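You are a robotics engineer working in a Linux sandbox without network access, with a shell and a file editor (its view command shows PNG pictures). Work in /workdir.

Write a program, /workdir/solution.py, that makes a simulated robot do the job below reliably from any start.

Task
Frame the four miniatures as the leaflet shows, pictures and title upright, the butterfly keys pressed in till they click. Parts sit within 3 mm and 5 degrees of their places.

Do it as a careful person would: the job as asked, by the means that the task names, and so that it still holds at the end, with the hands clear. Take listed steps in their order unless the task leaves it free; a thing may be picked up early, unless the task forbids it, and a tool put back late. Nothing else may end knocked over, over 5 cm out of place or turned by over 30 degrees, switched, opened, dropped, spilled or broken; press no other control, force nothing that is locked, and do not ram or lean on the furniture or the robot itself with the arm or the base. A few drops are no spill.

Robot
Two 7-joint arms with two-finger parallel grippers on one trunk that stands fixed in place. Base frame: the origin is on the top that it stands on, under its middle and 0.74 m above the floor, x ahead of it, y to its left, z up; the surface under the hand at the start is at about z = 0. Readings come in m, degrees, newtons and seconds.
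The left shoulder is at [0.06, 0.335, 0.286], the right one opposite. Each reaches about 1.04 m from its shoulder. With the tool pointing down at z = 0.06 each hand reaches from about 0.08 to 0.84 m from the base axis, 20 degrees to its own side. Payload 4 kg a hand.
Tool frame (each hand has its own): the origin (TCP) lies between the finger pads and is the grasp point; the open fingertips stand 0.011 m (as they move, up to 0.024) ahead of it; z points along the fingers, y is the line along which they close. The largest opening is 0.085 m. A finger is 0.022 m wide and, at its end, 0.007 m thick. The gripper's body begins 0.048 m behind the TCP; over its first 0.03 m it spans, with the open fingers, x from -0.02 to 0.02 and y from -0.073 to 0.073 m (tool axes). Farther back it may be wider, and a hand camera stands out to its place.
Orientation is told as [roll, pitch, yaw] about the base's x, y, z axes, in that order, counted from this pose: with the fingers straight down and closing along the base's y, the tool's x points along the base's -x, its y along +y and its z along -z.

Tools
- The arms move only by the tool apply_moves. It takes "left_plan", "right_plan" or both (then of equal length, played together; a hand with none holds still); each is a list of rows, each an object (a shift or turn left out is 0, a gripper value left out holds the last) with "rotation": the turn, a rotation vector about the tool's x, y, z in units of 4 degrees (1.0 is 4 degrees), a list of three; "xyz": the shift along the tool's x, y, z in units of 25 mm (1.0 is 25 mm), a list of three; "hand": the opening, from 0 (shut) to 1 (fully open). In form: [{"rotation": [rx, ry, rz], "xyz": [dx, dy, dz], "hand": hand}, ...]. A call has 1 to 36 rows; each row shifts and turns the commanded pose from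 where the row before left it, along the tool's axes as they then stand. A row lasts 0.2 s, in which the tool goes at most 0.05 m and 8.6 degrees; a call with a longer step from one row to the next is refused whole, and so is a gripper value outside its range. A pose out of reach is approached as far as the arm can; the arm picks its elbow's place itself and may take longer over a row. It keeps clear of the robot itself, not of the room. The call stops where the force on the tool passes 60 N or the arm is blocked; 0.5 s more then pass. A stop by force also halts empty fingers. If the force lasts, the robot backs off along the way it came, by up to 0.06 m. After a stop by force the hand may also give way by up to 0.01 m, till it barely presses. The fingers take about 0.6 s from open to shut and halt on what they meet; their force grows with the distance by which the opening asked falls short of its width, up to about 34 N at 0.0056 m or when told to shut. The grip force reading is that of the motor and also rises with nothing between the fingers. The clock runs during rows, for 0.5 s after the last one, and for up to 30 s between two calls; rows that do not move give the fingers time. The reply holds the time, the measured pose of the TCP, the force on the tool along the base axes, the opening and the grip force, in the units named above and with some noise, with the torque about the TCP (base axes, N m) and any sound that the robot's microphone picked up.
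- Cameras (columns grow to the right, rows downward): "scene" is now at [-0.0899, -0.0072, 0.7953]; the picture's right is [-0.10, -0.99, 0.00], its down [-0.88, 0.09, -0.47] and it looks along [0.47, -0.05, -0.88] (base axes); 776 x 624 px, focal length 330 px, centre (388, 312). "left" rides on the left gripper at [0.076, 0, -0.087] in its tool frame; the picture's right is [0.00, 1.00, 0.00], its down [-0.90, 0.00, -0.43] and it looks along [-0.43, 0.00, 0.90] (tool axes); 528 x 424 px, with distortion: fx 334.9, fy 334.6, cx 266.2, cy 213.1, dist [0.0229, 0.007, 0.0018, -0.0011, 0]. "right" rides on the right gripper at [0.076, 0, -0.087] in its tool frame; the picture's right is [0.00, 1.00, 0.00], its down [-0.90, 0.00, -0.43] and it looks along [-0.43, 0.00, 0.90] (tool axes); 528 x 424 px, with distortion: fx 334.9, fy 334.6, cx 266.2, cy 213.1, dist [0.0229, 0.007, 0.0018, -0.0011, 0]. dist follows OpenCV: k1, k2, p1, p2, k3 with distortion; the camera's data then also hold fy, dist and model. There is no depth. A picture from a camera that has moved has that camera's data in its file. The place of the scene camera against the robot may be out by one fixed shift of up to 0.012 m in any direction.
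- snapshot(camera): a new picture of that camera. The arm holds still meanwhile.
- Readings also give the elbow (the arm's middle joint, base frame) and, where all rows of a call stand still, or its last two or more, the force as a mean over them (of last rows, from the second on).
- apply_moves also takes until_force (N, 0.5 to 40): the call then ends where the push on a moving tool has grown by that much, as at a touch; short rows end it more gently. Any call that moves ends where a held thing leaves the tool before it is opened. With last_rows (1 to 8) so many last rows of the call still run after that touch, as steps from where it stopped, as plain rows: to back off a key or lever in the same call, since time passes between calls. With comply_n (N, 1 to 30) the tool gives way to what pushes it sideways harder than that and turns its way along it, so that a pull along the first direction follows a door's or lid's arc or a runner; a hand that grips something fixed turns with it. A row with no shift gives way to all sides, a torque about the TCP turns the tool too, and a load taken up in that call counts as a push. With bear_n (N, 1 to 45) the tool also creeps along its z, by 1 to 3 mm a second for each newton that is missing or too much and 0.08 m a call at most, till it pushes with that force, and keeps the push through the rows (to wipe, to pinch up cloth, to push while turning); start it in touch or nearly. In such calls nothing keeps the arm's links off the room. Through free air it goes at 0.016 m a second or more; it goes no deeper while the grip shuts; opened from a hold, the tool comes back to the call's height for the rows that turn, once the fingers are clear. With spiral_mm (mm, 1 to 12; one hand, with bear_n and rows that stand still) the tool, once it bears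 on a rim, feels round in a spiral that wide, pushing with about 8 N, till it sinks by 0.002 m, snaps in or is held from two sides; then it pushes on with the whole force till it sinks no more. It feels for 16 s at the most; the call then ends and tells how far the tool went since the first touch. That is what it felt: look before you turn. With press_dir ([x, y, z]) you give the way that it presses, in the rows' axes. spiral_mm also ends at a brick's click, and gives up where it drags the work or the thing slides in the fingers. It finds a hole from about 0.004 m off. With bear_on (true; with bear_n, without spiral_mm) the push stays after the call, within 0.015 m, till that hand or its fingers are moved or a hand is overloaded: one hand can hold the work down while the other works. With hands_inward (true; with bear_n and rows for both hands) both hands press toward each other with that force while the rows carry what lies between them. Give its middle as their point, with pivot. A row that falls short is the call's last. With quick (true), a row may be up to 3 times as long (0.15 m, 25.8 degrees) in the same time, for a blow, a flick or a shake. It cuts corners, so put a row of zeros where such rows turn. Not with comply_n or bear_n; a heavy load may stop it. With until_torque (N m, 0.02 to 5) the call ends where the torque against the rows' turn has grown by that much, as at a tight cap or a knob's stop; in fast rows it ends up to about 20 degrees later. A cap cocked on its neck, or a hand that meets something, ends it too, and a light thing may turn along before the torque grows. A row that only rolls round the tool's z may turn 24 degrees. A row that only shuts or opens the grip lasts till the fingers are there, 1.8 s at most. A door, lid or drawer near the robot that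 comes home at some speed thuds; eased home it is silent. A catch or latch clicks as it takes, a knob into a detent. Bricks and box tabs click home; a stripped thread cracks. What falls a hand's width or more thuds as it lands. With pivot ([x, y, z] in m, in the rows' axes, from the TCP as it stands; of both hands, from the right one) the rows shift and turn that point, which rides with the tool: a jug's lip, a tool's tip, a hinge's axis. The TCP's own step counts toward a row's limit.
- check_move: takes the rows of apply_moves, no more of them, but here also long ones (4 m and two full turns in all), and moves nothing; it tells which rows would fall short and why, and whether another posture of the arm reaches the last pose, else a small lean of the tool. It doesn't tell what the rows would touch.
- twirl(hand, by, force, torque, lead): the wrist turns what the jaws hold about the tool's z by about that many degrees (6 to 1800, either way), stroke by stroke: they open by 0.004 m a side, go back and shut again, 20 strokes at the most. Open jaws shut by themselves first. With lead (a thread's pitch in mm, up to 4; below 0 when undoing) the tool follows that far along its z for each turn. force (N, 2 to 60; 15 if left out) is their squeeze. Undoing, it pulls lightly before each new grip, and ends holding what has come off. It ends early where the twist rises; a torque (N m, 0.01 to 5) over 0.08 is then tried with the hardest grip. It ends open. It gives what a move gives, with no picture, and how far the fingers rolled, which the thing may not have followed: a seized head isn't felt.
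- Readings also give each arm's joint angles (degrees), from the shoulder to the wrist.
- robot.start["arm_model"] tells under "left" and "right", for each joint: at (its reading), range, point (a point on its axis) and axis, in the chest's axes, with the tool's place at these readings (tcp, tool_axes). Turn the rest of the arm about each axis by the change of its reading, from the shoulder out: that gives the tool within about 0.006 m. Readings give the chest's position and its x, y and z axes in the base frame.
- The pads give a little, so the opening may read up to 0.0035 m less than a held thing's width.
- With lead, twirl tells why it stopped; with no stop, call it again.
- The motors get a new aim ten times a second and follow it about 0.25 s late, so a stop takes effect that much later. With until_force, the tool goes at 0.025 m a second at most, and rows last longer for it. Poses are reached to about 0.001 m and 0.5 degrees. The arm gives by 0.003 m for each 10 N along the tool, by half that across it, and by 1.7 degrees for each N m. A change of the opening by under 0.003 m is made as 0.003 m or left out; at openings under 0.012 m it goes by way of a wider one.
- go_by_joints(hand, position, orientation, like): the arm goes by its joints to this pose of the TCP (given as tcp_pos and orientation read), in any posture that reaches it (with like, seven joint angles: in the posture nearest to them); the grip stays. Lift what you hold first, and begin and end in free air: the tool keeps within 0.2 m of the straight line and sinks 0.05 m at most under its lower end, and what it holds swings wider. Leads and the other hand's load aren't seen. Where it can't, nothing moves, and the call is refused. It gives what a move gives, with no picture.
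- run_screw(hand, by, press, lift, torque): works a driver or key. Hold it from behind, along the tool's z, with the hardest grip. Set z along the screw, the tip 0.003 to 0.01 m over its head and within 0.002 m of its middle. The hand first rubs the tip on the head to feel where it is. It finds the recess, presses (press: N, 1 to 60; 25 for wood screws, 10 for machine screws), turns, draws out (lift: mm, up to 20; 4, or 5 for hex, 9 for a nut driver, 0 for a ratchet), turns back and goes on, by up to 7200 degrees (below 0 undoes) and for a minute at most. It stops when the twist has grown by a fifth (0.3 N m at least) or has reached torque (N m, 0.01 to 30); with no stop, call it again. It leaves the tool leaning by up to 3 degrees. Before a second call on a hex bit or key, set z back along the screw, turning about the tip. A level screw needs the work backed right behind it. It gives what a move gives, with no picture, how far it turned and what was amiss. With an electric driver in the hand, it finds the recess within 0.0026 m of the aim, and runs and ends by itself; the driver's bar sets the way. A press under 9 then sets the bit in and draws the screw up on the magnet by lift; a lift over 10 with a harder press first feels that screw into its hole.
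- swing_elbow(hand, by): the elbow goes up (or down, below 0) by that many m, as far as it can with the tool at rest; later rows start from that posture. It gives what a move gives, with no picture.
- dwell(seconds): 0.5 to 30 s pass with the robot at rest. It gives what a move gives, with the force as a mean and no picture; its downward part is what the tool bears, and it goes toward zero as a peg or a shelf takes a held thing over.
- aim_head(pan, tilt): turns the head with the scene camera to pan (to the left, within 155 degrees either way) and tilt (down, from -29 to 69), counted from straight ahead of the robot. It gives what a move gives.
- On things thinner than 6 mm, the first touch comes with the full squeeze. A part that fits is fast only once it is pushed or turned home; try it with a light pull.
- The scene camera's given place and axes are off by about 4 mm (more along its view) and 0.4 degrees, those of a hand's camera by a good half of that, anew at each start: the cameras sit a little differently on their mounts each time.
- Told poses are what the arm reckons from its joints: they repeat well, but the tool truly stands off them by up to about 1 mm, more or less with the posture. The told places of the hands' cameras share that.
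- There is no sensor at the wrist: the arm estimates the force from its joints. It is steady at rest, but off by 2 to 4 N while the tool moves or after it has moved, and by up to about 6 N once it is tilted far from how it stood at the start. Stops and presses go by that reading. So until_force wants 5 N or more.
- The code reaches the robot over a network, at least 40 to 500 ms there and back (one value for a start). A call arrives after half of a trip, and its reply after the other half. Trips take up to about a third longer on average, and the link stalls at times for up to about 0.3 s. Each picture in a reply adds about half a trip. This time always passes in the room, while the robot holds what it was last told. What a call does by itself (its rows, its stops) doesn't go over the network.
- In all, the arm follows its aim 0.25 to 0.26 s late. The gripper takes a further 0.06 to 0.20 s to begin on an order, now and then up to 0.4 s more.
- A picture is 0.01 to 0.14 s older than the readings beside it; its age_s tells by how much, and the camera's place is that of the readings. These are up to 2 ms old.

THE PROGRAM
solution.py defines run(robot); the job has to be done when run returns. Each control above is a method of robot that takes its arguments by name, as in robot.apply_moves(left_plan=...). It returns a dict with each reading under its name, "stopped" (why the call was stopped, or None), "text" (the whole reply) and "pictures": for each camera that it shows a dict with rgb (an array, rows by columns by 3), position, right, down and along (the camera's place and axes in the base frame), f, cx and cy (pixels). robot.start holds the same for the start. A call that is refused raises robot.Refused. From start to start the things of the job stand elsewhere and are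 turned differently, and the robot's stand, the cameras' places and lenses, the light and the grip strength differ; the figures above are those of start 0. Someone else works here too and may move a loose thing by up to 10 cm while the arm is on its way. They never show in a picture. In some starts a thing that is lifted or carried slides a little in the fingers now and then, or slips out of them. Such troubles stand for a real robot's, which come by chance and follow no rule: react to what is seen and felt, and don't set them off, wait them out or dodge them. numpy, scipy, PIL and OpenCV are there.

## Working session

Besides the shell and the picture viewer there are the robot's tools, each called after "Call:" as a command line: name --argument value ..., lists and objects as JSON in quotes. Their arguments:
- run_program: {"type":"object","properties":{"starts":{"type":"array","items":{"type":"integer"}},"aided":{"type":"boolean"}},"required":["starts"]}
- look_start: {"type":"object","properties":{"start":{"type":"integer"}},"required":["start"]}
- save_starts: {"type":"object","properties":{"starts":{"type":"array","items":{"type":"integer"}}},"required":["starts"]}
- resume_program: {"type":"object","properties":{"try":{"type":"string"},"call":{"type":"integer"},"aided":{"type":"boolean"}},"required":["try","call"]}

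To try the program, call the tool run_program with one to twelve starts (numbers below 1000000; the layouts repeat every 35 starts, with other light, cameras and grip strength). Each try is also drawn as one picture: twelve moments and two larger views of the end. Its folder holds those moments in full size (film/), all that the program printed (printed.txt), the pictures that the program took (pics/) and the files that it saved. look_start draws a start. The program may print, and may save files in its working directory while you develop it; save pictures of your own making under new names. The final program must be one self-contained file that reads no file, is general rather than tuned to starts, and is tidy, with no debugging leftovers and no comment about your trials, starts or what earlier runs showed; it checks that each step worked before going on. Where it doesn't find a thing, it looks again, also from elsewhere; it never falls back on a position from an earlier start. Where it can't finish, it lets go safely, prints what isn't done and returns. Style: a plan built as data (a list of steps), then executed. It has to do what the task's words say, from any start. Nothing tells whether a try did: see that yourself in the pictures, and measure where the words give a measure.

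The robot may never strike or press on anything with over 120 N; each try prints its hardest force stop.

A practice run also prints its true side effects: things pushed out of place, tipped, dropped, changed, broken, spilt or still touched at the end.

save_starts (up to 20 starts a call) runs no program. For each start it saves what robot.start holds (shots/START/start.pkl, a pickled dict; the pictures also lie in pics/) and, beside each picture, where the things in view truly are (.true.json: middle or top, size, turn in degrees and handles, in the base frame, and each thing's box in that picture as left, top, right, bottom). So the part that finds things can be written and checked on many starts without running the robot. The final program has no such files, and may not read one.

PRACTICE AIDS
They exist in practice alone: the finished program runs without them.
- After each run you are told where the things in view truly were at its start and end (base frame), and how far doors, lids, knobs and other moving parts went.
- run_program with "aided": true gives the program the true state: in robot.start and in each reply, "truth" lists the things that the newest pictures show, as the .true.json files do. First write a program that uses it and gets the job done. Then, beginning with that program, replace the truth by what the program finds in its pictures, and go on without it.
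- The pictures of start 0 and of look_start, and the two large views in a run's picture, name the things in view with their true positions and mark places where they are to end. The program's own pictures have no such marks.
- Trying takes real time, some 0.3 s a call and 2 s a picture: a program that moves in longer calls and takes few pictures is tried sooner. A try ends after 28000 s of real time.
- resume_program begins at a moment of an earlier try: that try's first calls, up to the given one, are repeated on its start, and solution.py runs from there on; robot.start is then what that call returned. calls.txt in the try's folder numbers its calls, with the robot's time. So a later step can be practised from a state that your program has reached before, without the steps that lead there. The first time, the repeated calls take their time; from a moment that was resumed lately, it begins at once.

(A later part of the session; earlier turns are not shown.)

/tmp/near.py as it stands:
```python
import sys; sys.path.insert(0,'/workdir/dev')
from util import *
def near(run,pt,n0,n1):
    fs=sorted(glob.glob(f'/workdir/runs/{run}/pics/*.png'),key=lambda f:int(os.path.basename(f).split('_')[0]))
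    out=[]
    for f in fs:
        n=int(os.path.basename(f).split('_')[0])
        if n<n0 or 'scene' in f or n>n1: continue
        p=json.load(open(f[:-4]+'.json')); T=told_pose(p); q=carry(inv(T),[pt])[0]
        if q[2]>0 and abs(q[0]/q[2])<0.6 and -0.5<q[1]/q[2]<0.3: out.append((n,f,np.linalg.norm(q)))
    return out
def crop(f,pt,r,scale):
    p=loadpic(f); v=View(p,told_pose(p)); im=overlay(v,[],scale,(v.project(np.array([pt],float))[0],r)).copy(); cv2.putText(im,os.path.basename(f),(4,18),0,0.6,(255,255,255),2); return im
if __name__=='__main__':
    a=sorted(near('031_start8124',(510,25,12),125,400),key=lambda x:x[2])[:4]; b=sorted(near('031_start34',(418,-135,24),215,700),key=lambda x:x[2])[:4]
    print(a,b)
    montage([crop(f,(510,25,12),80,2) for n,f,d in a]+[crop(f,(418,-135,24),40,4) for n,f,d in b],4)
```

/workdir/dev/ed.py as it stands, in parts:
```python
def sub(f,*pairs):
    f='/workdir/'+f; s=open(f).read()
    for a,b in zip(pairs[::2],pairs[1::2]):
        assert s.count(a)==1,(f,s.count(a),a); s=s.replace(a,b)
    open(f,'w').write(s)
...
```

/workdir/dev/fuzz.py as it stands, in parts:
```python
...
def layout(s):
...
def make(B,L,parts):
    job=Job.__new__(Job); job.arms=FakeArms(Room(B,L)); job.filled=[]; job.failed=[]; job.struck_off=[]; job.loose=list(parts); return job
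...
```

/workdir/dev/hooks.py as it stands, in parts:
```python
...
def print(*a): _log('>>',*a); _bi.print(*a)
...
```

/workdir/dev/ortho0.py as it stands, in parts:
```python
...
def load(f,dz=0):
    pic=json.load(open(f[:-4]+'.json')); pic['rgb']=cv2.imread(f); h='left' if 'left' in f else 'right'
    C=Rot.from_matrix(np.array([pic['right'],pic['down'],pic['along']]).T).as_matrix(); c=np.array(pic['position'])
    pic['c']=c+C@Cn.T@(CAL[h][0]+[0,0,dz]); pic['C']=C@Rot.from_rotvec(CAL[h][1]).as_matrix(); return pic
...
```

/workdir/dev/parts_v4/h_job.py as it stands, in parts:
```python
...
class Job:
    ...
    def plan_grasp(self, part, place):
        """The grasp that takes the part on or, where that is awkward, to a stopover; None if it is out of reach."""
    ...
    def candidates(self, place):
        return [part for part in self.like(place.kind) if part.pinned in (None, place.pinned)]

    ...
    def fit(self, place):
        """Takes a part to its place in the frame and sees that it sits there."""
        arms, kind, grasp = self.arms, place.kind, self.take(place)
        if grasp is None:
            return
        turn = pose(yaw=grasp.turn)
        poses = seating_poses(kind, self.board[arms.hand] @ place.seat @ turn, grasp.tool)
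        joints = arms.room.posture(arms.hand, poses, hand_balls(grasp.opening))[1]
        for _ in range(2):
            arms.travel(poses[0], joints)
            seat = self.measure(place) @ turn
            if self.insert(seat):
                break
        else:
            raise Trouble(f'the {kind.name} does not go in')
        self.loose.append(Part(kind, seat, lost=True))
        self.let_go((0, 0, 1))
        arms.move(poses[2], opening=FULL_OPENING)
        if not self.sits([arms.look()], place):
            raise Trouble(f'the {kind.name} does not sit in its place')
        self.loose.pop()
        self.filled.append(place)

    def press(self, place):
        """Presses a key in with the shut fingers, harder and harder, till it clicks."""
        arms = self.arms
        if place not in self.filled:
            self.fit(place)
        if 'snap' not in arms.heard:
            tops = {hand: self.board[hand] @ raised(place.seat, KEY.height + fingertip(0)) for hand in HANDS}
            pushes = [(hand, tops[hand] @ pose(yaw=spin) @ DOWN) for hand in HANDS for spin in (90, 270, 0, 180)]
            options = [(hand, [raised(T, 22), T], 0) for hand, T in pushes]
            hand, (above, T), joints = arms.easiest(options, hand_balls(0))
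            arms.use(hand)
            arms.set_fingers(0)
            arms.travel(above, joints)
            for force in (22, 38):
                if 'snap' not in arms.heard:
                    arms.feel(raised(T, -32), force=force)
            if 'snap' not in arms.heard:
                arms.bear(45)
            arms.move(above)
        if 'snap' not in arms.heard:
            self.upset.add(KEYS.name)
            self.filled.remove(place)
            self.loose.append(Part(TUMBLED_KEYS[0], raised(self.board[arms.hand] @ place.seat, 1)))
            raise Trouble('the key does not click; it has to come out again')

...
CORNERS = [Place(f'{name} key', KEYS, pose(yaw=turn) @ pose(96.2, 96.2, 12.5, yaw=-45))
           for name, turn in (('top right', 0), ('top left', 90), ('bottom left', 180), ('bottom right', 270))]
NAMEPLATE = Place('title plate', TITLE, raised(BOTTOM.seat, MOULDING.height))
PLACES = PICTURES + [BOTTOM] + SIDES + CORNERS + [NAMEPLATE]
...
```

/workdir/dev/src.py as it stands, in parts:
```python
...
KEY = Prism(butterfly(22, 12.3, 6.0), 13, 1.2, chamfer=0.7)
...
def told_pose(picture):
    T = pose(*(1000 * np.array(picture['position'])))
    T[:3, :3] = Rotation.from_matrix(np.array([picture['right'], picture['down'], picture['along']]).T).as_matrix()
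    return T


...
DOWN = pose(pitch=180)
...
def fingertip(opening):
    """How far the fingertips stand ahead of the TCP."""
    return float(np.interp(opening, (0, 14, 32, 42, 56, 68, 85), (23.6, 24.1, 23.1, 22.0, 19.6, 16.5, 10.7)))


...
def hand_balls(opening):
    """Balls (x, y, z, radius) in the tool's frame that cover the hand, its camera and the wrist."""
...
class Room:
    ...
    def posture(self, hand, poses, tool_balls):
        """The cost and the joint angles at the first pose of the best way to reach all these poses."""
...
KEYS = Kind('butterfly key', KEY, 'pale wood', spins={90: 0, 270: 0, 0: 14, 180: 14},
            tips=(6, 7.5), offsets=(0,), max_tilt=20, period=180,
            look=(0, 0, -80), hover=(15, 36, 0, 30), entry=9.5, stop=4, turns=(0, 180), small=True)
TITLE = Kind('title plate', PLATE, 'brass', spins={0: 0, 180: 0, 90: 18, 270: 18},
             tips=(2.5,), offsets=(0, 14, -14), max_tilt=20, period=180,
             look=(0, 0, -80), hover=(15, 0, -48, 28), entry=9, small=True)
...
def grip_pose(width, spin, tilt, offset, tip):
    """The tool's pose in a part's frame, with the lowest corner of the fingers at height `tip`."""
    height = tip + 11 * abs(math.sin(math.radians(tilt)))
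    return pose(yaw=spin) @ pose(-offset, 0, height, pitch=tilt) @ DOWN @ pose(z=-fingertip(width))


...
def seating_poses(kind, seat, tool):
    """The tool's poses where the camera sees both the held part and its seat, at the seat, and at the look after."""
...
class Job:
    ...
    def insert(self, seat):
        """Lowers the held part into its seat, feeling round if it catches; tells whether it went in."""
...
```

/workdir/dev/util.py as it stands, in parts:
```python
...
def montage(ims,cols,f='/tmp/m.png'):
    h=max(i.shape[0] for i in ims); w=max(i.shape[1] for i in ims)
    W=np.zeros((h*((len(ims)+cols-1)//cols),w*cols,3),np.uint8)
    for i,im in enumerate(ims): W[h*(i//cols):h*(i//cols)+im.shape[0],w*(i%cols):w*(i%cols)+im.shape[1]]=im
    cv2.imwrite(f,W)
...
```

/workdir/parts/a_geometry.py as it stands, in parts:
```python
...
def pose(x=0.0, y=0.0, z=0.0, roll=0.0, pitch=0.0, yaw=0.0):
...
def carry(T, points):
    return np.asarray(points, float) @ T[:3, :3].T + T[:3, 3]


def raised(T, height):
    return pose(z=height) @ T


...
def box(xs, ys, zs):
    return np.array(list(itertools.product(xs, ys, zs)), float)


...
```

Call:
run_program --starts '[437625,189616,337912,424644,236701,801198,447715,432824,486103,245996,324287,89851]'

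```text
start 437625: the program ran to its end; ended at 647 s after 274 calls; force stops 0; side effects: none; picture: runs/035_start437625/film.png
truly, at the start (base frame, m): green miniature painting middle [0.103, -0.017, 0.006], turned 68.0 degrees; yellow miniature painting middle [0.399, -0.531, 0.006], turned 38.0 degrees; red miniature painting middle [0.251, -0.463, 0.006], turned -105.0 degrees; blue miniature painting middle [0.351, -0.095, 0.006], turned -127.0 degrees; pinned moulding middle [0.541, -0.653, 0.016], turned 173.0 degrees; moulding middle [0.382, 0.045, 0.011], turned -14.0 degrees; moulding middle [0.197, -0.558, 0.011], turned -165.0 degrees; moulding middle [0.432, 0.163, 0.011], turned 178.0 degrees; title plate middle [0.579, -0.586, 0.005], turned 9.0 degrees; butterfly key middle [0.247, 0.134, 0.007], turned -173.0 degrees; butterfly key middle [0.215, -0.072, 0.007], turned -163.0 degrees; butterfly key middle [0.504, -0.211, 0.007], turned 75.0 degrees; sketchbook middle [0.355, -0.825, 0.009], turned -95.0 degrees; frame back middle [0.345, -0.27, 0.015], turned -90.0 degrees; masking tape roll middle [0.675, -0.84, 0.012], turned -90.0 degrees; leaflet middle [0.648, -0.314, 0.133], turned -89.0 degrees
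truly, at the end (base frame, m): green miniature painting middle [0.38, -0.236, 0.021], turned -90.0 degrees; yellow miniature painting middle [0.38, -0.307, 0.021], turned -90.0 degrees; red miniature painting middle [0.308, -0.235, 0.021], turned -90.0 degrees; blue miniature painting middle [0.309, -0.307, 0.021], turned -90.0 degrees; pinned moulding middle [0.248, -0.271, 0.031], turned -90.0 degrees; moulding middle [0.344, -0.367, 0.026], turned 0.0 degrees; moulding middle [0.344, -0.175, 0.026], turned -180.0 degrees; moulding middle [0.44, -0.271, 0.026], turned 90.0 degrees; title plate middle [0.579, -0.586, 0.005], turned 9.0 degrees; butterfly key middle [0.44, -0.368, 0.034], turned 180.0 degrees; butterfly key middle [0.248, -0.367, 0.035], turned 90.0 degrees; butterfly key middle [0.248, -0.175, 0.034], turned -180.0 degrees; butterfly key middle [0.44, -0.175, 0.034], turned 90.0 degrees; sketchbook middle [0.355, -0.825, 0.009], turned -95.0 degrees
press the bottom right key: neither hand can get there
press the bottom right key: neither hand can get there
press the bottom right key: neither hand can get there
press the bottom right key: neither hand can get there
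press the bottom right key: neither hand can get there
press the bottom right key: neither hand can get there
Not done: press the bottom right key; fit the title plate; look over the frame

start 189616: the program ran to its end; ended at 615 s after 283 calls; force stops 0; side effects: none; picture: runs/035_start189616/film.png
truly, at the start (base frame, m): green miniature painting middle [0.358, 0.162, 0.006], turned -94.0 degrees; yellow miniature painting middle [0.616, 0.054, 0.006], turned -73.0 degrees; red miniature painting middle [0.6, -0.09, 0.006], turned -60.0 degrees; blue miniature painting middle [0.251, 0.149, 0.006], turned 17.0 degrees; pinned moulding middle [0.821, -0.039, 0.016], turned 104.0 degrees; moulding middle [0.147, -0.023, 0.011], turned 86.0 degrees; moulding middle [0.712, -0.073, 0.011], turned 104.0 degrees; moulding middle [0.251, -0.266, 0.011], turned 23.0 degrees; title plate middle [0.625, 0.167, 0.005], turned -98.0 degrees; butterfly key middle [0.401, -0.164, 0.007], turned 17.0 degrees; butterfly key middle [0.219, -0.015, 0.007], turned -142.0 degrees; butterfly key middle [0.272, -0.152, 0.007], turned 59.0 degrees; butterfly key middle [0.205, 0.036, 0.007], turned 9.0 degrees; leaflet middle [0.42, 0.319, 0.133], turned 0.0 degrees; frame back middle [0.42, -0.005, 0.015], turned 0.0 degrees
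truly, at the end (base frame, m): green miniature painting middle [0.385, 0.031, 0.021], turned 0.0 degrees; yellow miniature painting middle [0.457, 0.031, 0.021], turned 0.0 degrees; red miniature painting middle [0.384, -0.04, 0.021], turned 0.0 degrees; blue miniature painting middle [0.457, -0.04, 0.021], turned 0.0 degrees; pinned moulding middle [0.421, -0.101, 0.031], turned 0.0 degrees; moulding middle [0.42, 0.091, 0.026], turned -180.0 degrees; moulding middle [0.324, -0.005, 0.026], turned -90.0 degrees; moulding middle [0.517, -0.005, 0.026], turned 90.0 degrees; title plate middle [0.422, -0.101, 0.042], turned 0.0 degrees; butterfly key middle [0.517, -0.101, 0.034], turned 0.0 degrees; butterfly key middle [0.324, 0.091, 0.034], turned -179.0 degrees; butterfly key middle [0.325, -0.101, 0.034], turned 90.0 degrees; butterfly key middle [0.516, 0.091, 0.034], turned -89.0 degrees; leaflet middle [0.42, 0.319, 0.133], turned 0.0 degrees; frame back middle [0.42, -0.005, 0.015], turned 0.0 degrees
The miniatures are framed.

start 337912: the program ran to its end; ended at 573 s after 274 calls; force stops 0; side effects: none; picture: runs/035_start337912/film.png
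truly, at the start (base frame, m): green miniature painting middle [0.19, 0.46, 0.006], turned -43.0 degrees; yellow miniature painting middle [0.203, -0.042, 0.006], turned 89.0 degrees; red miniature painting middle [0.458, 0.167, 0.006], turned 2.0 degrees; blue miniature painting middle [0.4, 0.358, 0.006], turned -84.0 degrees; pinned moulding middle [0.271, -0.275, 0.016], turned 6.0 degrees; moulding middle [0.37, 0.433, 0.011], turned -2.0 degrees; moulding middle [0.398, -0.175, 0.011], turned -11.0 degrees; moulding middle [0.358, 0.542, 0.011], turned -20.0 degrees; title plate middle [0.571, -0.245, 0.005], turned 88.0 degrees; butterfly key middle [0.097, 0.235, 0.007], turned -61.0 degrees; butterfly key middle [0.152, 0.171, 0.007], turned -162.0 degrees; butterfly key middle [0.221, 0.565, 0.007], turned 88.0 degrees; butterfly key middle [0.195, 0.28, 0.007], turned -3.0 degrees; shut pencil case middle [0.315, 0.685, 0.017], turned -82.0 degrees; frame back middle [0.295, 0.13, 0.015], turned -90.0 degrees; leaflet middle [0.615, 0.121, 0.133], turned -90.0 degrees
truly, at the end (base frame, m): green miniature painting middle [0.331, 0.165, 0.021], turned -90.0 degrees; yellow miniature painting middle [0.331, 0.094, 0.021], turned -90.0 degrees; red miniature painting middle [0.259, 0.166, 0.021], turned -90.0 degrees; blue miniature painting middle [0.259, 0.094, 0.021], turned -90.0 degrees; pinned moulding middle [0.199, 0.131, 0.031], turned -90.0 degrees; moulding middle [0.295, 0.034, 0.026], turned 0.0 degrees; moulding middle [0.391, 0.13, 0.026], turned 90.0 degrees; moulding middle [0.295, 0.226, 0.026], turned 180.0 degrees; title plate middle [0.198, 0.131, 0.042], turned -90.0 degrees; butterfly key middle [0.199, 0.035, 0.034], turned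 -90.0 degrees; butterfly key middle [0.391, 0.034, 0.034], turned -180.0 degrees; butterfly key middle [0.391, 0.226, 0.034], turned 90.0 degrees; butterfly key middle [0.199, 0.226, 0.034], turned 0.0 degrees; shut pencil case middle [0.315, 0.685, 0.017], turned -82.0 degrees; sketchbook middle [0.305, -0.765, 0.009], turned -85.0 degrees
The miniatures are framed.

start 424644: the program ran to its end; ended at 852 s after 437 calls; force stops 0; side effects: none; picture: runs/035_start424644/film.png
truly, at the start (base frame, m): green miniature painting middle [0.145, -0.044, 0.006], turned 94.0 degrees; yellow miniature painting middle [0.569, -0.644, 0.006], turned -27.0 degrees; red miniature painting middle [0.398, -0.656, 0.006], turned 21.0 degrees; blue miniature painting middle [0.524, 0.005, 0.006], turned 177.0 degrees; pinned moulding middle [0.3, -0.457, 0.016], turned 16.0 degrees; moulding middle [0.341, 0.036, 0.011], turned -8.0 degrees; moulding middle [0.204, -0.554, 0.011], turned -179.0 degrees; moulding middle [0.314, 0.154, 0.011], turned -161.0 degrees; title plate middle [0.417, -0.57, 0.005], turned -155.0 degrees; butterfly key middle [0.212, -0.109, 0.007], turned 143.0 degrees; butterfly key middle [0.249, -0.028, 0.007], turned 32.0 degrees; butterfly key middle [0.444, -0.062, 0.007], turned -133.0 degrees; butterfly key middle [0.194, -0.203, 0.007], turned 57.0 degrees; leaflet middle [0.654, -0.284, 0.133], turned -95.0 degrees; frame back middle [0.345, -0.27, 0.015], turned -90.0 degrees
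truly, at the end (base frame, m): green miniature painting middle [0.381, -0.235, 0.021], turned -90.0 degrees; yellow miniature painting middle [0.38, -0.307, 0.021], turned -90.0 degrees; red miniature painting middle [0.309, -0.235, 0.021], turned -90.0 degrees; blue miniature painting middle [0.309, -0.307, 0.021], turned -90.0 degrees; pinned moulding middle [0.249, -0.271, 0.031], turned -90.0 degrees; moulding middle [0.345, -0.367, 0.026], turned 0.0 degrees; moulding middle [0.345, -0.175, 0.026], turned -180.0 degrees; moulding middle [0.441, -0.271, 0.026], turned 90.0 degrees; title plate middle [0.44, -0.548, 0.005], turned 0.0 degrees; butterfly key middle [0.249, -0.175, 0.034], turned -180.0 degrees; butterfly key middle [0.441, -0.367, 0.034], turned 1.0 degrees; butterfly key middle [0.441, -0.175, 0.034], turned -90.0 degrees; butterfly key middle [0.249, -0.367, 0.034], turned 90.0 degrees; sketchbook middle [0.355, -0.825, 0.009], turned -95.0 degrees
fit the green miniature: the green miniature slipped out of the fingers
fit the pinned moulding: the moulding slipped out of the fingers
fit the title plate: a pose is out of reach
fit the title plate: a pose is out of reach
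fit the title plate: a pose is out of reach
fit the title plate: a pose is out of reach
fit the title plate: a pose is out of reach
fit the title plate: a pose is out of reach
fit the title plate: a pose is out of reach
fit the title plate: a pose is out of reach
fit the title plate: a pose is out of reach
fit the title plate: a pose is out of reach
Not done: fit the title plate; look over the frame

start 236701: the program ran to its end; ended at 593 s after 269 calls; force stops 0; side effects: none; picture: runs/035_start236701/film.png
truly, at the start (base frame, m): green miniature painting middle [0.103, 0.091, 0.006], turned 89.0 degrees; yellow miniature painting middle [0.242, -0.292, 0.006], turned -60.0 degrees; red miniature painting middle [0.347, -0.245, 0.006], turned -53.0 degrees; blue miniature painting middle [0.52, 0.142, 0.006], turned 163.0 degrees; pinned moulding middle [0.334, -0.462, 0.016], turned 168.0 degrees; moulding middle [0.169, 0.242, 0.011], turned 178.0 degrees; moulding middle [0.244, -0.386, 0.011], turned 2.0 degrees; moulding middle [0.423, 0.363, 0.011], turned -176.0 degrees; title plate middle [0.572, -0.482, 0.005], turned -50.0 degrees; butterfly key middle [0.361, 0.144, 0.007], turned -170.0 degrees; butterfly key middle [0.385, 0.215, 0.007], turned -80.0 degrees; butterfly key middle [0.15, -0.15, 0.007], turned 7.0 degrees; butterfly key middle [0.413, 0.138, 0.007], turned 48.0 degrees; leaflet middle [0.622, -0.187, 0.133], turned -76.0 degrees; frame back middle [0.345, -0.07, 0.015], turned -90.0 degrees; shut pencil case middle [0.365, 0.485, 0.017], turned -82.0 degrees
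truly, at the end (base frame, m): green miniature painting middle [0.381, -0.035, 0.021], turned -90.0 degrees; yellow miniature painting middle [0.38, -0.107, 0.021], turned -90.0 degrees; red miniature painting middle [0.309, -0.034, 0.021], turned -90.0 degrees; blue miniature painting middle [0.308, -0.107, 0.021], turned -90.0 degrees; pinned moulding middle [0.248, -0.07, 0.031], turned -90.0 degrees; moulding middle [0.345, 0.025, 0.026], turned 180.0 degrees; moulding middle [0.344, -0.166, 0.026], turned 0.0 degrees; moulding middle [0.441, -0.071, 0.026], turned 90.0 degrees; title plate middle [0.248, -0.069, 0.042], turned -90.0 degrees; butterfly key middle [0.249, 0.026, 0.034], turned 180.0 degrees; butterfly key middle [0.441, 0.025, 0.034], turned -90.0 degrees; butterfly key middle [0.248, -0.166, 0.034], turned 90.0 degrees; butterfly key middle [0.44, -0.167, 0.034], turned -1.0 degrees; sketchbook middle [0.355, -0.625, 0.009], turned -95.0 degrees; shut pencil case middle [0.365, 0.485, 0.017], turned -82.0 degrees
The miniatures are framed.

start 801198: the program ran to its end; ended at 739 s after 328 calls; force stops 0; side effects: none; picture: runs/035_start801198/film.png
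truly, at the start (base frame, m): green miniature painting middle [0.32, -0.075, 0.006], turned -87.0 degrees; yellow miniature painting middle [0.234, -0.437, 0.006], turned 78.0 degrees; red miniature painting middle [0.499, -0.46, 0.006], turned 138.0 degrees; blue miniature painting middle [0.499, -0.089, 0.006], turned -8.0 degrees; pinned moulding middle [0.179, -0.663, 0.016], turned -166.0 degrees; moulding middle [0.401, 0.055, 0.011], turned 11.0 degrees; moulding middle [0.193, -0.52, 0.011], turned 174.0 degrees; moulding middle [0.441, 0.16, 0.011], turned -5.0 degrees; title plate middle [0.464, -0.583, 0.005], turned -114.0 degrees; butterfly key middle [0.155, -0.154, 0.007], turned -146.0 degrees; butterfly key middle [0.155, -0.062, 0.007], turned -145.0 degrees; butterfly key middle [0.561, -0.018, 0.007], turned 8.0 degrees; butterfly key middle [0.137, -0.009, 0.007], turned 105.0 degrees; frame back middle [0.345, -0.27, 0.015], turned -90.0 degrees; leaflet middle [0.666, -0.311, 0.133], turned -89.0 degrees; sketchbook middle [0.355, -0.825, 0.009], turned -95.0 degrees
truly, at the end (base frame, m): green miniature painting middle [0.381, -0.235, 0.021], turned -90.0 degrees; yellow miniature painting middle [0.381, -0.306, 0.021], turned -90.0 degrees; red miniature painting middle [0.309, -0.235, 0.021], turned -90.0 degrees; blue miniature painting middle [0.309, -0.307, 0.021], turned -90.0 degrees; pinned moulding middle [0.248, -0.271, 0.031], turned -90.0 degrees; moulding middle [0.345, -0.367, 0.026], turned 0.0 degrees; moulding middle [0.345, -0.175, 0.026], turned -180.0 degrees; moulding middle [0.441, -0.271, 0.026], turned 90.0 degrees; title plate middle [0.248, -0.271, 0.042], turned -90.0 degrees; butterfly key middle [0.249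, -0.367, 0.034], turned -90.0 degrees; butterfly key middle [0.249, -0.175, 0.034], turned -179.0 degrees; butterfly key middle [0.441, -0.366, 0.034], turned 1.0 degrees; butterfly key middle [0.441, -0.175, 0.034], turned 90.0 degrees; sketchbook middle [0.355, -0.825, 0.009], turned -95.0 degrees
fit the title plate: the title plate slipped out of the fingers
The miniatures are framed.

start 447715: the program ran to its end; ended at 870 s after 392 calls; force stops 0; side effects: none; picture: runs/035_start447715/film.png
truly, at the start (base frame, m): green miniature painting middle [0.074, -0.204, 0.006], turned 51.0 degrees; yellow miniature painting middle [0.455, -0.477, 0.006], turned 95.0 degrees; red miniature painting middle [0.349, -0.516, 0.006], turned -20.0 degrees; blue miniature painting middle [0.469, -0.07, 0.006], turned 115.0 degrees; pinned moulding middle [0.303, -0.681, 0.016], turned 15.0 degrees; moulding middle [0.349, 0.09, 0.011], turned 16.0 degrees; moulding middle [0.303, -0.593, 0.011], turned -1.0 degrees; moulding middle [0.269, 0.177, 0.011], turned -4.0 degrees; title plate middle [0.464, -0.558, 0.005], turned -135.0 degrees; butterfly key middle [0.307, -0.072, 0.007], turned -122.0 degrees; butterfly key middle [0.092, -0.06, 0.007], turned 90.0 degrees; butterfly key middle [0.387, -0.111, 0.007], turned -170.0 degrees; butterfly key middle [0.211, -0.046, 0.007], turned 75.0 degrees; sketchbook middle [0.355, -0.825, 0.009], turned -95.0 degrees; frame back middle [0.345, -0.27, 0.015], turned -90.0 degrees; shut pencil case middle [0.365, 0.285, 0.017], turned -82.0 degrees
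truly, at the end (base frame, m): green miniature painting middle [0.381, -0.234, 0.021], turned -90.0 degrees; yellow miniature painting middle [0.381, -0.305, 0.021], turned -90.0 degrees; red miniature painting middle [0.309, -0.234, 0.021], turned -90.0 degrees; blue miniature painting middle [0.31, -0.306, 0.021], turned -90.0 degrees; pinned moulding middle [0.249, -0.27, 0.031], turned -90.0 degrees; moulding middle [0.442, -0.27, 0.026], turned 90.0 degrees; moulding middle [0.346, -0.174, 0.026], turned -180.0 degrees; moulding middle [0.345, -0.366, 0.026], turned 0.0 degrees; title plate middle [0.304, -0.59, 0.005], turned 1.0 degrees; butterfly key middle [0.441, -0.365, 0.034], turned -179.0 degrees; butterfly key middle [0.25, -0.174, 0.034], turned -180.0 degrees; butterfly key middle [0.442, -0.174, 0.034], turned 90.0 degrees; butterfly key middle [0.249, -0.366, 0.034], turned -91.0 degrees; sketchbook middle [0.355, -0.825, 0.009], turned -95.0 degrees
fit the title plate: a pose is out of reach
fit the title plate: a pose is out of reach
fit the title plate: a pose is out of reach
fit the title plate: a pose is out of reach
fit the title plate: a pose is out of reach
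fit the title plate: a pose is out of reach
fit the title plate: a pose is out of reach
fit the title plate: a pose is out of reach
fit the title plate: a pose is out of reach
fit the title plate: a pose is out of reach
Not done: fit the title plate; look over the frame

start 432824: the program ran to its end; ended at 1591 s after 702 calls; force stops 0; side effects: none; picture: runs/035_start432824/film.png
truly, at the start (base frame, m): green miniature painting middle [0.141, 0.095, 0.006], turned -99.0 degrees; yellow miniature painting middle [0.48, -0.276, 0.006], turned -133.0 degrees; red miniature painting middle [0.288, -0.312, 0.006], turned 162.0 degrees; blue miniature painting middle [0.503, 0.104, 0.006], turned -140.0 degrees; pinned moulding middle [0.327, -0.494, 0.016], turned 7.0 degrees; moulding middle [0.411, 0.186, 0.011], turned 4.0 degrees; moulding middle [0.298, -0.387, 0.011], turned -5.0 degrees; moulding middle [0.246, 0.349, 0.011], turned 160.0 degrees; title plate middle [0.594, -0.38, 0.005], turned 146.0 degrees; butterfly key middle [0.521, -0.175, 0.007], turned 155.0 degrees; butterfly key middle [0.195, -0.032, 0.007], turned -78.0 degrees; butterfly key middle [0.258, -0.224, 0.007], turned 156.0 degrees; butterfly key middle [0.217, 0.186, 0.007], turned -94.0 degrees; frame back middle [0.345, -0.07, 0.015], turned -90.0 degrees; leaflet middle [0.669, -0.07, 0.133], turned -90.0 degrees
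truly, at the end (base frame, m): green miniature painting middle [0.38, -0.034, 0.021], turned -90.0 degrees; yellow miniature painting middle [0.381, -0.106, 0.021], turned -90.0 degrees; red miniature painting middle [0.309, -0.033, 0.021], turned -90.0 degrees; blue miniature painting middle [0.309, -0.106, 0.021], turned -90.0 degrees; pinned moulding middle [0.248, -0.07, 0.031], turned -90.0 degrees; moulding middle [0.344, -0.166, 0.026], turned 0.0 degrees; moulding middle [0.441, -0.07, 0.026], turned 90.0 degrees; moulding middle [0.345, 0.026, 0.026], turned 180.0 degrees; title plate middle [0.594, -0.38, 0.005], turned 146.0 degrees; butterfly key middle [0.568, -0.157, 0.012], turned 116.0 degrees; butterfly key middle [0.249, 0.026, 0.034], turned -180.0 degrees; butterfly key middle [0.441, 0.026, 0.034], turned -90.0 degrees; sketchbook middle [0.355, -0.625, 0.009], turned -95.0 degrees; shut pencil case middle [0.365, 0.485, 0.017], turned -82.0 degrees
fit the red miniature: the red miniature is no longer where it was
fit the blue miniature: the blue miniature slipped out of the fingers
fit the bottom left key: the butterfly key slipped out of the fingers
fit the bottom right key: no butterfly key is to be found within reach
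fit the bottom right key: the fingers did not close on the butterfly key
fit the bottom right key: no butterfly key is to be found within reach
fit the bottom right key: no butterfly key is to be found within reach
Not done: fit the bottom right key; press the bottom right key; fit the title plate; look over the frame

start 486103: the program ran to its end; ended at 725 s after 295 calls; force stops 0; side effects: none; picture: runs/035_start486103/film.png
truly, at the start (base frame, m): green miniature painting middle [0.429, 0.134, 0.006], turned -70.0 degrees; yellow miniature painting middle [0.612, -0.367, 0.006], turned 18.0 degrees; red miniature painting middle [0.203, -0.32, 0.006], turned -30.0 degrees; blue miniature painting middle [0.52, 0.144, 0.006], turned 95.0 degrees; pinned moulding middle [0.283, -0.483, 0.016], turned -5.0 degrees; moulding middle [0.367, 0.242, 0.011], turned -2.0 degrees; moulding middle [0.293, -0.413, 0.011], turned 4.0 degrees; moulding middle [0.403, 0.354, 0.011], turned -175.0 degrees; title plate middle [0.506, -0.244, 0.005], turned 150.0 degrees; butterfly key middle [0.177, 0.025, 0.007], turned 95.0 degrees; butterfly key middle [0.36, 0.074, 0.007], turned 116.0 degrees; butterfly key middle [0.322, 0.123, 0.007], turned 70.0 degrees; butterfly key middle [0.198, 0.306, 0.007], turned 143.0 degrees; frame back middle [0.345, -0.07, 0.015], turned -90.0 degrees; leaflet middle [0.668, -0.054, 0.133], turned -91.0 degrees; shut pencil case middle [0.365, 0.485, 0.017], turned -82.0 degrees
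truly, at the end (base frame, m): green miniature painting middle [0.38, -0.034, 0.021], turned -90.0 degrees; yellow miniature painting middle [0.38, -0.106, 0.021], turned -90.0 degrees; red miniature painting middle [0.309, -0.034, 0.021], turned -90.0 degrees; blue miniature painting middle [0.309, -0.106, 0.021], turned -90.0 degrees; pinned moulding middle [0.248, -0.07, 0.031], turned -90.0 degrees; moulding middle [0.344, -0.166, 0.026], turned 0.0 degrees; moulding middle [0.44, -0.07, 0.026], turned 90.0 degrees; moulding middle [0.344, 0.026, 0.026], turned -180.0 degrees; title plate middle [0.248, -0.07, 0.042], turned -90.0 degrees; butterfly key middle [0.248, 0.026, 0.034], turned -180.0 degrees; butterfly key middle [0.441, 0.026, 0.034], turned 90.0 degrees; butterfly key middle [0.248, -0.166, 0.034], turned 90.0 degrees; butterfly key middle [0.44, -0.166, 0.034], turned -179.0 degrees; sketchbook middle [0.355, -0.625, 0.009], turned -95.0 degrees; shut pencil case middle [0.365, 0.485, 0.017], turned -82.0 degrees
fit the right moulding: the moulding is no longer where it was
fit the top moulding: the moulding slipped out of the fingers
The miniatures are framed.

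start 245996: the program ran to its end; ended at 552 s after 264 calls; force stops 0; side effects: none; picture: runs/035_start245996/film.png
truly, at the start (base frame, m): green miniature painting middle [0.24, 0.394, 0.006], turned -7.0 degrees; yellow miniature painting middle [0.52, 0.3, 0.006], turned -161.0 degrees; red miniature painting middle [0.506, 0.082, 0.006], turned 2.0 degrees; blue miniature painting middle [0.449, 0.517, 0.006], turned 158.0 degrees; pinned moulding middle [0.4, -0.184, 0.016], turned 1.0 degrees; moulding middle [0.078, 0.494, 0.011], turned -172.0 degrees; moulding middle [0.198, -0.059, 0.011], turned 139.0 degrees; moulding middle [0.444, 0.645, 0.011], turned -14.0 degrees; title plate middle [0.534, -0.083, 0.005], turned -77.0 degrees; butterfly key middle [0.513, 0.379, 0.007], turned 76.0 degrees; butterfly key middle [0.122, 0.179, 0.007], turned 161.0 degrees; butterfly key middle [0.147, 0.119, 0.007], turned -138.0 degrees; butterfly key middle [0.35, 0.458, 0.007], turned 44.0 degrees; frame back middle [0.345, 0.23, 0.015], turned -90.0 degrees; leaflet middle [0.669, 0.23, 0.133], turned -90.0 degrees; shut pencil case middle [0.365, 0.785, 0.017], turned -82.0 degrees
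truly, at the end (base frame, m): green miniature painting middle [0.381, 0.267, 0.021], turned -90.0 degrees; yellow miniature painting middle [0.381, 0.195, 0.021], turned -90.0 degrees; red miniature painting middle [0.309, 0.267, 0.021], turned -90.0 degrees; blue miniature painting middle [0.309, 0.195, 0.021], turned -90.0 degrees; pinned moulding middle [0.249, 0.231, 0.031], turned -90.0 degrees; moulding middle [0.345, 0.327, 0.026], turned 180.0 degrees; moulding middle [0.441, 0.23, 0.026], turned 90.0 degrees; moulding middle [0.346, 0.135, 0.026], turned 0.0 degrees; title plate middle [0.249, 0.232, 0.042], turned -90.0 degrees; butterfly key middle [0.441, 0.326, 0.034], turned 90.0 degrees; butterfly key middle [0.249, 0.327, 0.034], turned -180.0 degrees; butterfly key middle [0.249, 0.135, 0.034], turned -90.0 degrees; butterfly key middle [0.442, 0.134, 0.034], turned 0.0 degrees; sketchbook middle [0.355, -0.665, 0.009], turned -85.0 degrees; shut pencil case middle [0.365, 0.785, 0.017], turned -82.0 degrees
The miniatures are framed.

start 324287: the program ran to its end; ended at 604 s after 272 calls; force stops 0; side effects: none; picture: runs/035_start324287/film.png
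truly, at the start (base frame, m): green miniature painting middle [0.072, 0.233, 0.006], turned 66.0 degrees; yellow miniature painting middle [0.202, -0.107, 0.006], turned 163.0 degrees; red miniature painting middle [0.575, -0.145, 0.006], turned -178.0 degrees; blue miniature painting middle [0.31, 0.294, 0.006], turned -6.0 degrees; pinned moulding middle [0.236, -0.274, 0.016], turned 4.0 degrees; moulding middle [0.333, 0.384, 0.011], turned 176.0 degrees; moulding middle [0.349, -0.213, 0.011], turned 2.0 degrees; moulding middle [0.439, 0.476, 0.011], turned 1.0 degrees; title plate middle [0.41, -0.118, 0.005], turned 119.0 degrees; butterfly key middle [0.536, 0.362, 0.007], turned 35.0 degrees; butterfly key middle [0.241, 0.471, 0.007], turned -21.0 degrees; butterfly key middle [0.372, 0.54, 0.007], turned 139.0 degrees; butterfly key middle [0.232, 0.283, 0.007], turned -54.0 degrees; leaflet middle [0.669, 0.13, 0.133], turned -90.0 degrees; frame back middle [0.345, 0.13, 0.015], turned -90.0 degrees; shut pencil case middle [0.365, 0.685, 0.017], turned -82.0 degrees
truly, at the end (base frame, m): green miniature painting middle [0.38, 0.166, 0.021], turned -90.0 degrees; yellow miniature painting middle [0.381, 0.094, 0.021], turned -90.0 degrees; red miniature painting middle [0.309, 0.166, 0.021], turned -90.0 degrees; blue miniature painting middle [0.309, 0.094, 0.021], turned -90.0 degrees; pinned moulding middle [0.249, 0.13, 0.031], turned -90.0 degrees; moulding middle [0.345, 0.226, 0.026], turned 180.0 degrees; moulding middle [0.441, 0.129, 0.026], turned 90.0 degrees; moulding middle [0.345, 0.034, 0.026], turned 0.0 degrees; title plate middle [0.249, 0.131, 0.042], turned -90.0 degrees; butterfly key middle [0.249, 0.034, 0.034], turned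 89.0 degrees; shut pencil case middle [0.365, 0.685, 0.017], turned -82.0 degrees; sketchbook middle [0.355, -0.765, 0.009], turned -85.0 degrees
The miniatures are framed.

start 89851: the program ran to its end; ended at 788 s after 376 calls; force stops 0; side effects: none; picture: runs/035_start89851/film.png
truly, at the start (base frame, m): green miniature painting middle [0.399, 0.173, 0.006], turned -104.0 degrees; yellow miniature painting middle [0.212, -0.305, 0.006], turned -50.0 degrees; red miniature painting middle [0.444, -0.281, 0.006], turned -125.0 degrees; blue miniature painting middle [0.508, 0.117, 0.006], turned -153.0 degrees; pinned moulding middle [0.266, -0.475, 0.016], turned -7.0 degrees; moulding middle [0.365, 0.251, 0.011], turned 1.0 degrees; moulding middle [0.353, -0.399, 0.011], turned -3.0 degrees; moulding middle [0.238, 0.173, 0.011], turned -1.0 degrees; title plate middle [0.614, -0.374, 0.005], turned 144.0 degrees; butterfly key middle [0.159, 0.076, 0.007], turned 49.0 degrees; butterfly key middle [0.198, 0.021, 0.007], turned 12.0 degrees; butterfly key middle [0.149, -0.04, 0.007], turned 69.0 degrees; butterfly key middle [0.096, 0.175, 0.007], turned -167.0 degrees; frame back middle [0.345, -0.07, 0.015], turned -90.0 degrees; leaflet middle [0.665, -0.081, 0.133], turned -90.0 degrees; shut pencil case middle [0.365, 0.485, 0.017], turned -82.0 degrees
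truly, at the end (base frame, m): green miniature painting middle [0.38, -0.034, 0.021], turned -90.0 degrees; yellow miniature painting middle [0.382, -0.106, 0.021], turned -89.0 degrees; red miniature painting middle [0.308, -0.034, 0.021], turned -90.0 degrees; blue miniature painting middle [0.31, -0.106, 0.021], turned -90.0 degrees; pinned moulding middle [0.249, -0.071, 0.031], turned -90.0 degrees; moulding middle [0.345, 0.026, 0.026], turned -179.0 degrees; moulding middle [0.441, -0.069, 0.026], turned 91.0 degrees; moulding middle [0.346, -0.166, 0.026], turned 1.0 degrees; title plate middle [0.249, -0.071, 0.042], turned -90.0 degrees; butterfly key middle [0.249, 0.025, 0.034], turned 0.0 degrees; butterfly key middle [0.25, -0.167, 0.034], turned 91.0 degrees; sketchbook middle [0.355, -0.625, 0.009], turned -95.0 degrees; shut pencil case middle [0.365, 0.485, 0.017], turned -82.0 degrees
fit the top moulding: the moulding slipped out of the fingers
fit the left moulding: the moulding lies on another face than it seemed
fit the top left key: the butterfly key slipped out of the fingers
The miniatures are framed.
```

```bash
cd /workdir && cat > /tmp/e5.py <<'E'
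import sys; sys.path.insert(0,'/tmp'); sys.path.insert(0,'/workdir/dev')
from near import *
pt=(568,-157,10)
a=near('035_start432824',pt,150,900)
print([(n,round(d)) for n,f,d in a])
a=sorted(sorted(a,key=lambda x:x[2])[:12])
montage([crop(f,pt,55,3) for n,f,d in a],4)
E
python3 /tmp/e5.py; cat > /tmp/e6.py <<'E'
import sys; sys.path.insert(0,'/workdir/dev')
from util import *
fs=sorted(glob.glob('/workdir/runs/035_start432824/pics/*.png'),key=lambda f:int(os.path.basename(f).split('_')[0]))
for f in fs:
    n=int(os.path.basename(f).split('_')[0])
    if 255<n<400:
        p=json.load(open(f[:-4]+'.json')); T=told_pose(p); tcp=T[:3,3]
        hit=T[:3,3]-T[:3,2]*T[2,3]/T[2,2]
        print(os.path.basename(f),tcp.round(),'looks at',hit[:2].round())
E
python3 /tmp/e6.py | head -50
```

```text
[(208, 349), (276, 208), (278, 162), (285, 231), (287, 222), (290, 208), (336, 252), (340, 253), (342, 235), (370, 243), (374, 225), (376, 242), (511, 263), (527, 253), (529, 236), (536, 225), (538, 242), (648, 263), (665, 253), (667, 235), (673, 225), (675, 242)]
256_right.png [274. 237. 144.] looks at [222. 191.]
262_right.png [510.  44. 175.] looks at [451. -15.]
268_right.png [494.  80. 224.] looks at [419.   4.]
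276_right.png [ 496. -103.  197.] looks at [ 529. -190.]
278_right.png [ 495. -103.  144.] looks at [ 518. -167.]
285_right.png [502. -99. 223.] looks at [ 502. -162.]
287_right.png [551. -99. 224.] looks at [ 551. -162.]
290_right.png [448. -79. 160.] looks at [ 583. -171.]
296_left.png [220.   2. 208.] looks at [187. -48.]
298_left.png [224.  14. 157.] looks at [201. -23.]
305_left.png [252. -28. 188.] looks at [215.   9.]
311_left.png [278.  -3. 236.] looks at [232.  43.]
318_scene.png [-87.  -4. 798.] looks at [370. -31.]
320_right.png [ 219. -767.  457.] looks at [ 144. -561.]
324_left.png [219. 767. 457.] looks at [144. 562.]
327_left.png [ 90. -95. 223.] looks at [152. -95.]
329_left.png [ 90. -46. 223.] looks at [152. -46.]
331_left.png [250. -95. 223.] looks at [311. -96.]
333_left.png [250. -45. 223.] looks at [312. -46.]
336_left.png [ 440. -116.  223.] looks at [483. -72.]
338_left.png [404. -81. 223.] looks at [448. -37.]
340_left.png [648. -46. 223.] looks at [587. -46.]
342_left.png [649. -96. 223.] looks at [587. -96.]
345_left.png [140. 146. 223.] looks at [ 97. 101.]
347_left.png [176. 110. 223.] looks at [132.  66.]
349_left.png [300. 145. 223.] looks at [255. 101.]
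351_left.png [336. 109. 223.] looks at [291.  66.]
353_left.png [460. 145. 222.] looks at [416. 101.]
355_left.png [496. 109. 223.] looks at [451.  66.]
357_left.png [650. 124. 223.] looks at [587. 123.]
359_left.png [649.  74. 223.] looks at [587.  73.]
362_left.png [ 154. -223.  226.] looks at [ 154. -222.]
364_left.png [ 104. -223.  226.] looks at [ 104. -221.]
366_left.png [ 335. -251.  223.] looks at [ 291. -207.]
368_left.png [ 299. -286.  223.] looks at [ 255. -242.]
370_left.png [ 495. -250.  223.] looks at [ 451. -207.]
372_left.png [ 460. -286.  223.] looks at [ 416. -242.]
374_left.png [ 592. -216.  225.] looks at [ 590. -216.]
376_left.png [ 592. -266.  225.] looks at [ 589. -265.]
382_right.png [124. 241. 226.] looks at [125. 239.]
384_right.png [161. 276. 226.] looks at [161. 274.]
386_right.png [245. 280. 223.] looks at [288. 236.]
388_right.png [280. 316. 224.] looks at [324. 271.]
390_right.png [426. 310. 224.] looks at [425. 247.]
392_right.png [476. 309. 223.] looks at [474. 247.]
394_right.png [580. 275. 227.] looks at [579. 274.]
396_right.png [615. 240. 227.] looks at [614. 238.]
```

View /tmp/m.png

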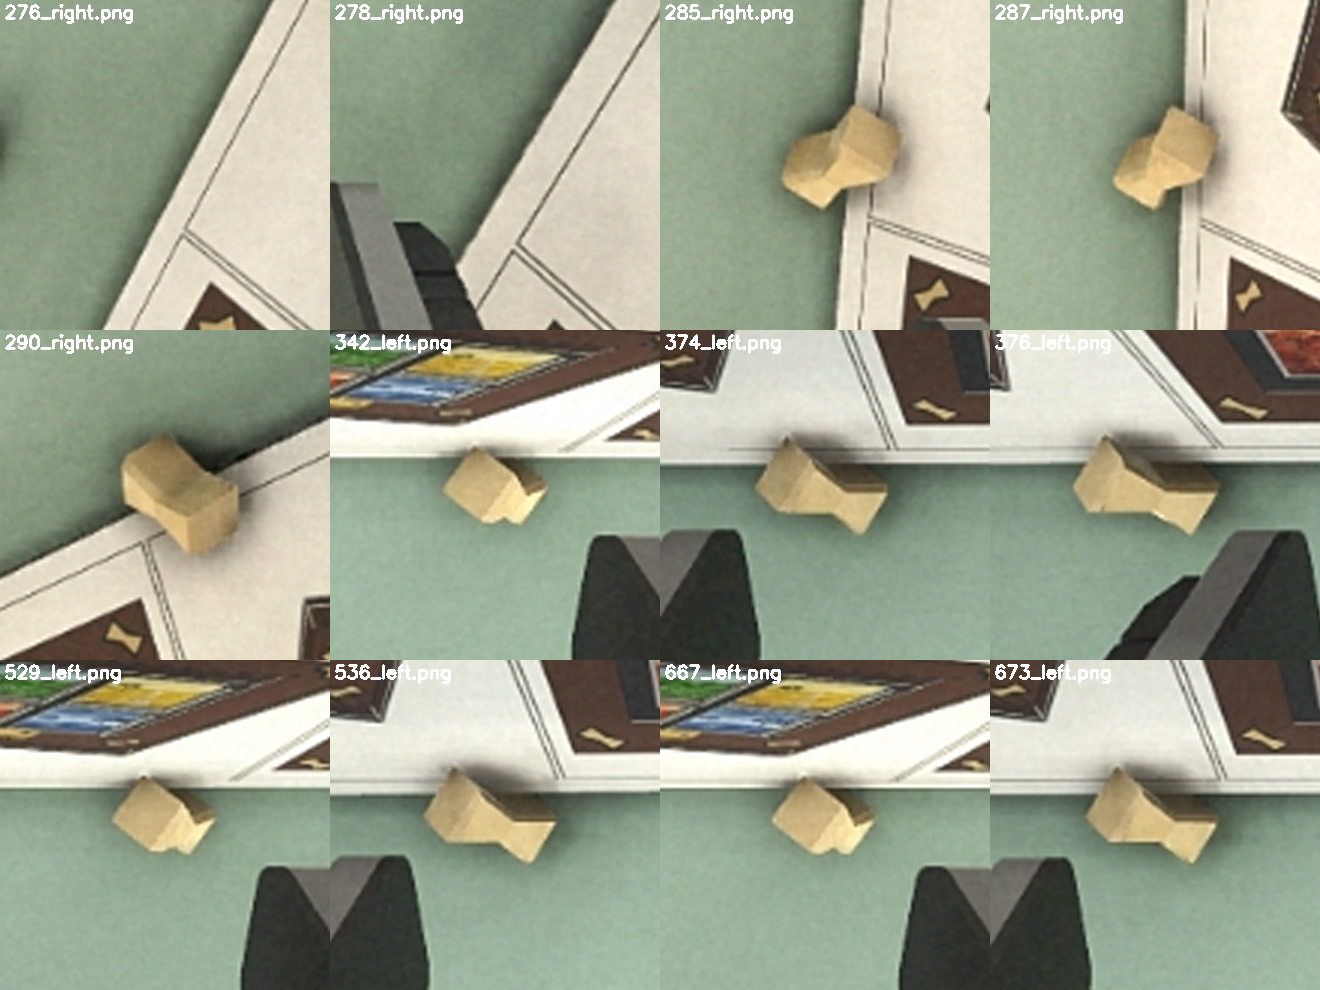

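```bash
cd /workdir && python3 - <<'E'
import sys; sys.path.insert(0,'/workdir/dev')
from ed import *
sub('parts/h_job.py',
"""        poses = seating_poses(kind, self.board[arms.hand] @ place.seat @ turn, grasp.tool)
""","""        poses = seating_poses(kind, arms.room.board @ place.seat @ turn, grasp.tool)
""",
"""            tops = {hand: self.board[hand] @ raised(place.seat, KEY.height + fingertip(0)) for hand in HANDS}
            pushes = [(hand, tops[hand] @ pose(yaw=spin) @ DOWN) for hand in HANDS for spin in (90, 270, 0, 180)]
            options = [(hand, [raised(T, 22), T], 0) for hand, T in pushes]
""","""            # A leaning hand presses with the lower edge of its fingertips.
            pushes = [(hand, self.board[hand] @ place.seat @ grip_pose(0, spin, tilt, edge, KEY.height), tilt / 3)
                      for tilt, edge in ((0, 0), (10, 10), (20, 10)) for hand in HANDS for spin in KEYS.spins]
            options = [(hand, [raised(T, 22), T], cost) for hand, T, cost in pushes]
""")
E
python3 dev/build.py; cat > /tmp/marg.py <<'E'
import sys; sys.path.insert(0,'/workdir/dev')
from fuzz import *
for s in (24,30,20):
    B,L,parts=layout(s); job=make(B,L,parts); room=job.arms.room; job.filled=PLACES[:-1]
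    p=job.candidates(NAMEPLATE)[0]; job.loose=[p]; out=[]
    for dx,dy in itertools.product((-1.5,0,1.5),repeat=2):
        room.board=pose(dx,dy)@B; g=job.plan_grasp(p,NAMEPLATE)
        if g.stopover is not None: out.append('stop'); continue
        bad=sum(room.posture(g.hand,seating_poses(TITLE,pose(ex,ey)@room.board@NAMEPLATE.seat,g.tool),hand_balls(g.opening))[1] is None for ex,ey in itertools.product((-1,0,1),repeat=2))
        q=room.posture(g.hand,seating_poses(TITLE,room.board@NAMEPLATE.seat,g.tool),hand_balls(g.opening))[1]
        out.append((g.hand[0],round(g.cost),bad,round(q[3],1)))
    print(s,[o if o=='stop' else (o[0],o[1],o[2],float(o[3])) for o in out])
    place=CORNERS[3]
    for dx,dy in ((0,0),(-1,-1),(-1,-2),(2,2)):
        Bd=pose(dx,dy)@B; res=[]
        for tilt,edge in ((0,0),(10,10),(20,10)):
            for hand in HANDS:
                c=[room.posture(hand,[raised(T,22),T],hand_balls(0)) for T in (Bd@place.seat@grip_pose(0,spin,tilt,edge,KEY.height) for spin in KEYS.spins)]
                c=min(c,key=lambda x:x[0]); res.append('%s%d:%s'%(hand[0],tilt,'-' if c[1] is None else '%.1f/j4=%d'%(c[0],c[1][3])))
        print('   press',dx,dy,*res)
T=grip_pose(0,0,10,10,13); print(carry(T,box((-11,11),[0],[fingertip(0)])))
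import pickle; m=pickle.load(open('/workdir/shots/0/start.pkl','rb'))['arm_model']['right']; print([j['range'] for j in m['joints']] if 'joints' in m else m)
E
python3 /tmp/marg.py
```

```text
1824 lines
24 [('r', 34, 0, 137.3), ('r', 24, 4, 141.0), ('r', 24, 0, 140.8), ('r', 33, 0, 137.0), ('r', 24, 1, 140.8), ('r', 23, 0, 140.6), ('r', 23, 2, 140.9), ('r', 23, 0, 140.7), ('r', 23, 0, 140.5)]
   press 0 0 l0:3.8/j4=14 r0:- l10:1.5/j4=32 r10:- l20:1.5/j4=44 r20:3.1/j4=134
   press -1 -1 l0:4.0/j4=13 r0:- l10:1.5/j4=31 r10:- l20:1.5/j4=44 r20:3.1/j4=134
   press -1 -2 l0:- r0:- l10:1.5/j4=40 r10:- l20:1.5/j4=43 r20:3.1/j4=134
   press 2 2 l0:3.4/j4=15 r0:- l10:1.5/j4=32 r10:- l20:1.5/j4=44 r20:3.1/j4=134
30 [('r', 34, 0, 137.3), ('r', 23, 4, 141.0), ('r', 23, 0, 140.8), ('r', 34, 0, 137.0), ('r', 23, 1, 140.8), ('r', 22, 0, 140.6), ('r', 22, 2, 140.9), ('r', 22, 0, 140.7), ('r', 22, 0, 140.5)]
   press 0 0 l0:3.8/j4=14 r0:- l10:1.5/j4=32 r10:- l20:1.5/j4=44 r20:3.1/j4=134
   press -1 -1 l0:4.0/j4=13 r0:- l10:1.5/j4=31 r10:- l20:1.5/j4=44 r20:3.1/j4=134
   press -1 -2 l0:- r0:- l10:1.5/j4=40 r10:- l20:1.5/j4=43 r20:3.1/j4=134
   press 2 2 l0:3.4/j4=15 r0:- l10:1.5/j4=32 r10:- l20:1.5/j4=44 r20:3.1/j4=134
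20 ['stop', ('r', 22, 4, 141.0), ('r', 22, 0, 140.8), 'stop', ('r', 22, 1, 140.8), ('r', 22, 0, 140.6), ('r', 22, 2, 140.9), ('r', 22, 0, 140.7), ('r', 22, 0, 140.5)]
   press 0 0 l0:3.8/j4=14 r0:- l10:1.5/j4=32 r10:- l20:1.5/j4=44 r20:3.1/j4=134
   press -1 -1 l0:4.0/j4=13 r0:- l10:1.5/j4=31 r10:- l20:1.5/j4=44 r20:3.1/j4=134
   press -1 -2 l0:- r0:- l10:1.5/j4=40 r10:- l20:1.5/j4=43 r20:3.1/j4=134
   press 2 2 l0:3.4/j4=15 r0:- l10:1.5/j4=32 r10:- l20:1.5/j4=44 r20:3.1/j4=134
[[  0.83   0.    13.  ]
 [-20.83   0.    16.82]]
{'at': [-27.47, 30.78, -64.58, 83.72, 27.7, 82.59, 142.45], 'range': [[-175.0, 175.0], [-126.0, 126.0], [-175.0, 175.0], [2.0, 145.0], [-175.0, 175.0], [-117.0, 117.0], [-175.0, 175.0]], 'point': [[0.06, -0.33, -0.1283], [0.0575, -0.3348, 0.0], [0.1501, -0.3901, 0.1808], [0.2425, -0.435, 0.3645], [0.4039, -0.3049, 0.3415], [0.4873, -0.2411, 0.3283], [0.4877, -0.2403, 0.1609]], 'axis': [[0.0, 0.0, 1.0], [0.4613, 0.8873, 0.0], [-0.4541, 0.2361, -0.8591], [-0.4904, 0.7388, 0.4622], [-0.7891, -0.6016, 0.1243], [-0.6062, 0.7953, 0.0011], [-0.003, -0.0036, 1.0]], 'slides': [False, False, False, False, False, False, False], 'tcp': [0.4882, -0.2398, 0.0188], 'tool_axes': [[-1.0, 0.0041, -0.003], [0.0041, 1.0, 0.0037], [0.003, 0.0036, -1.0]]}
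```

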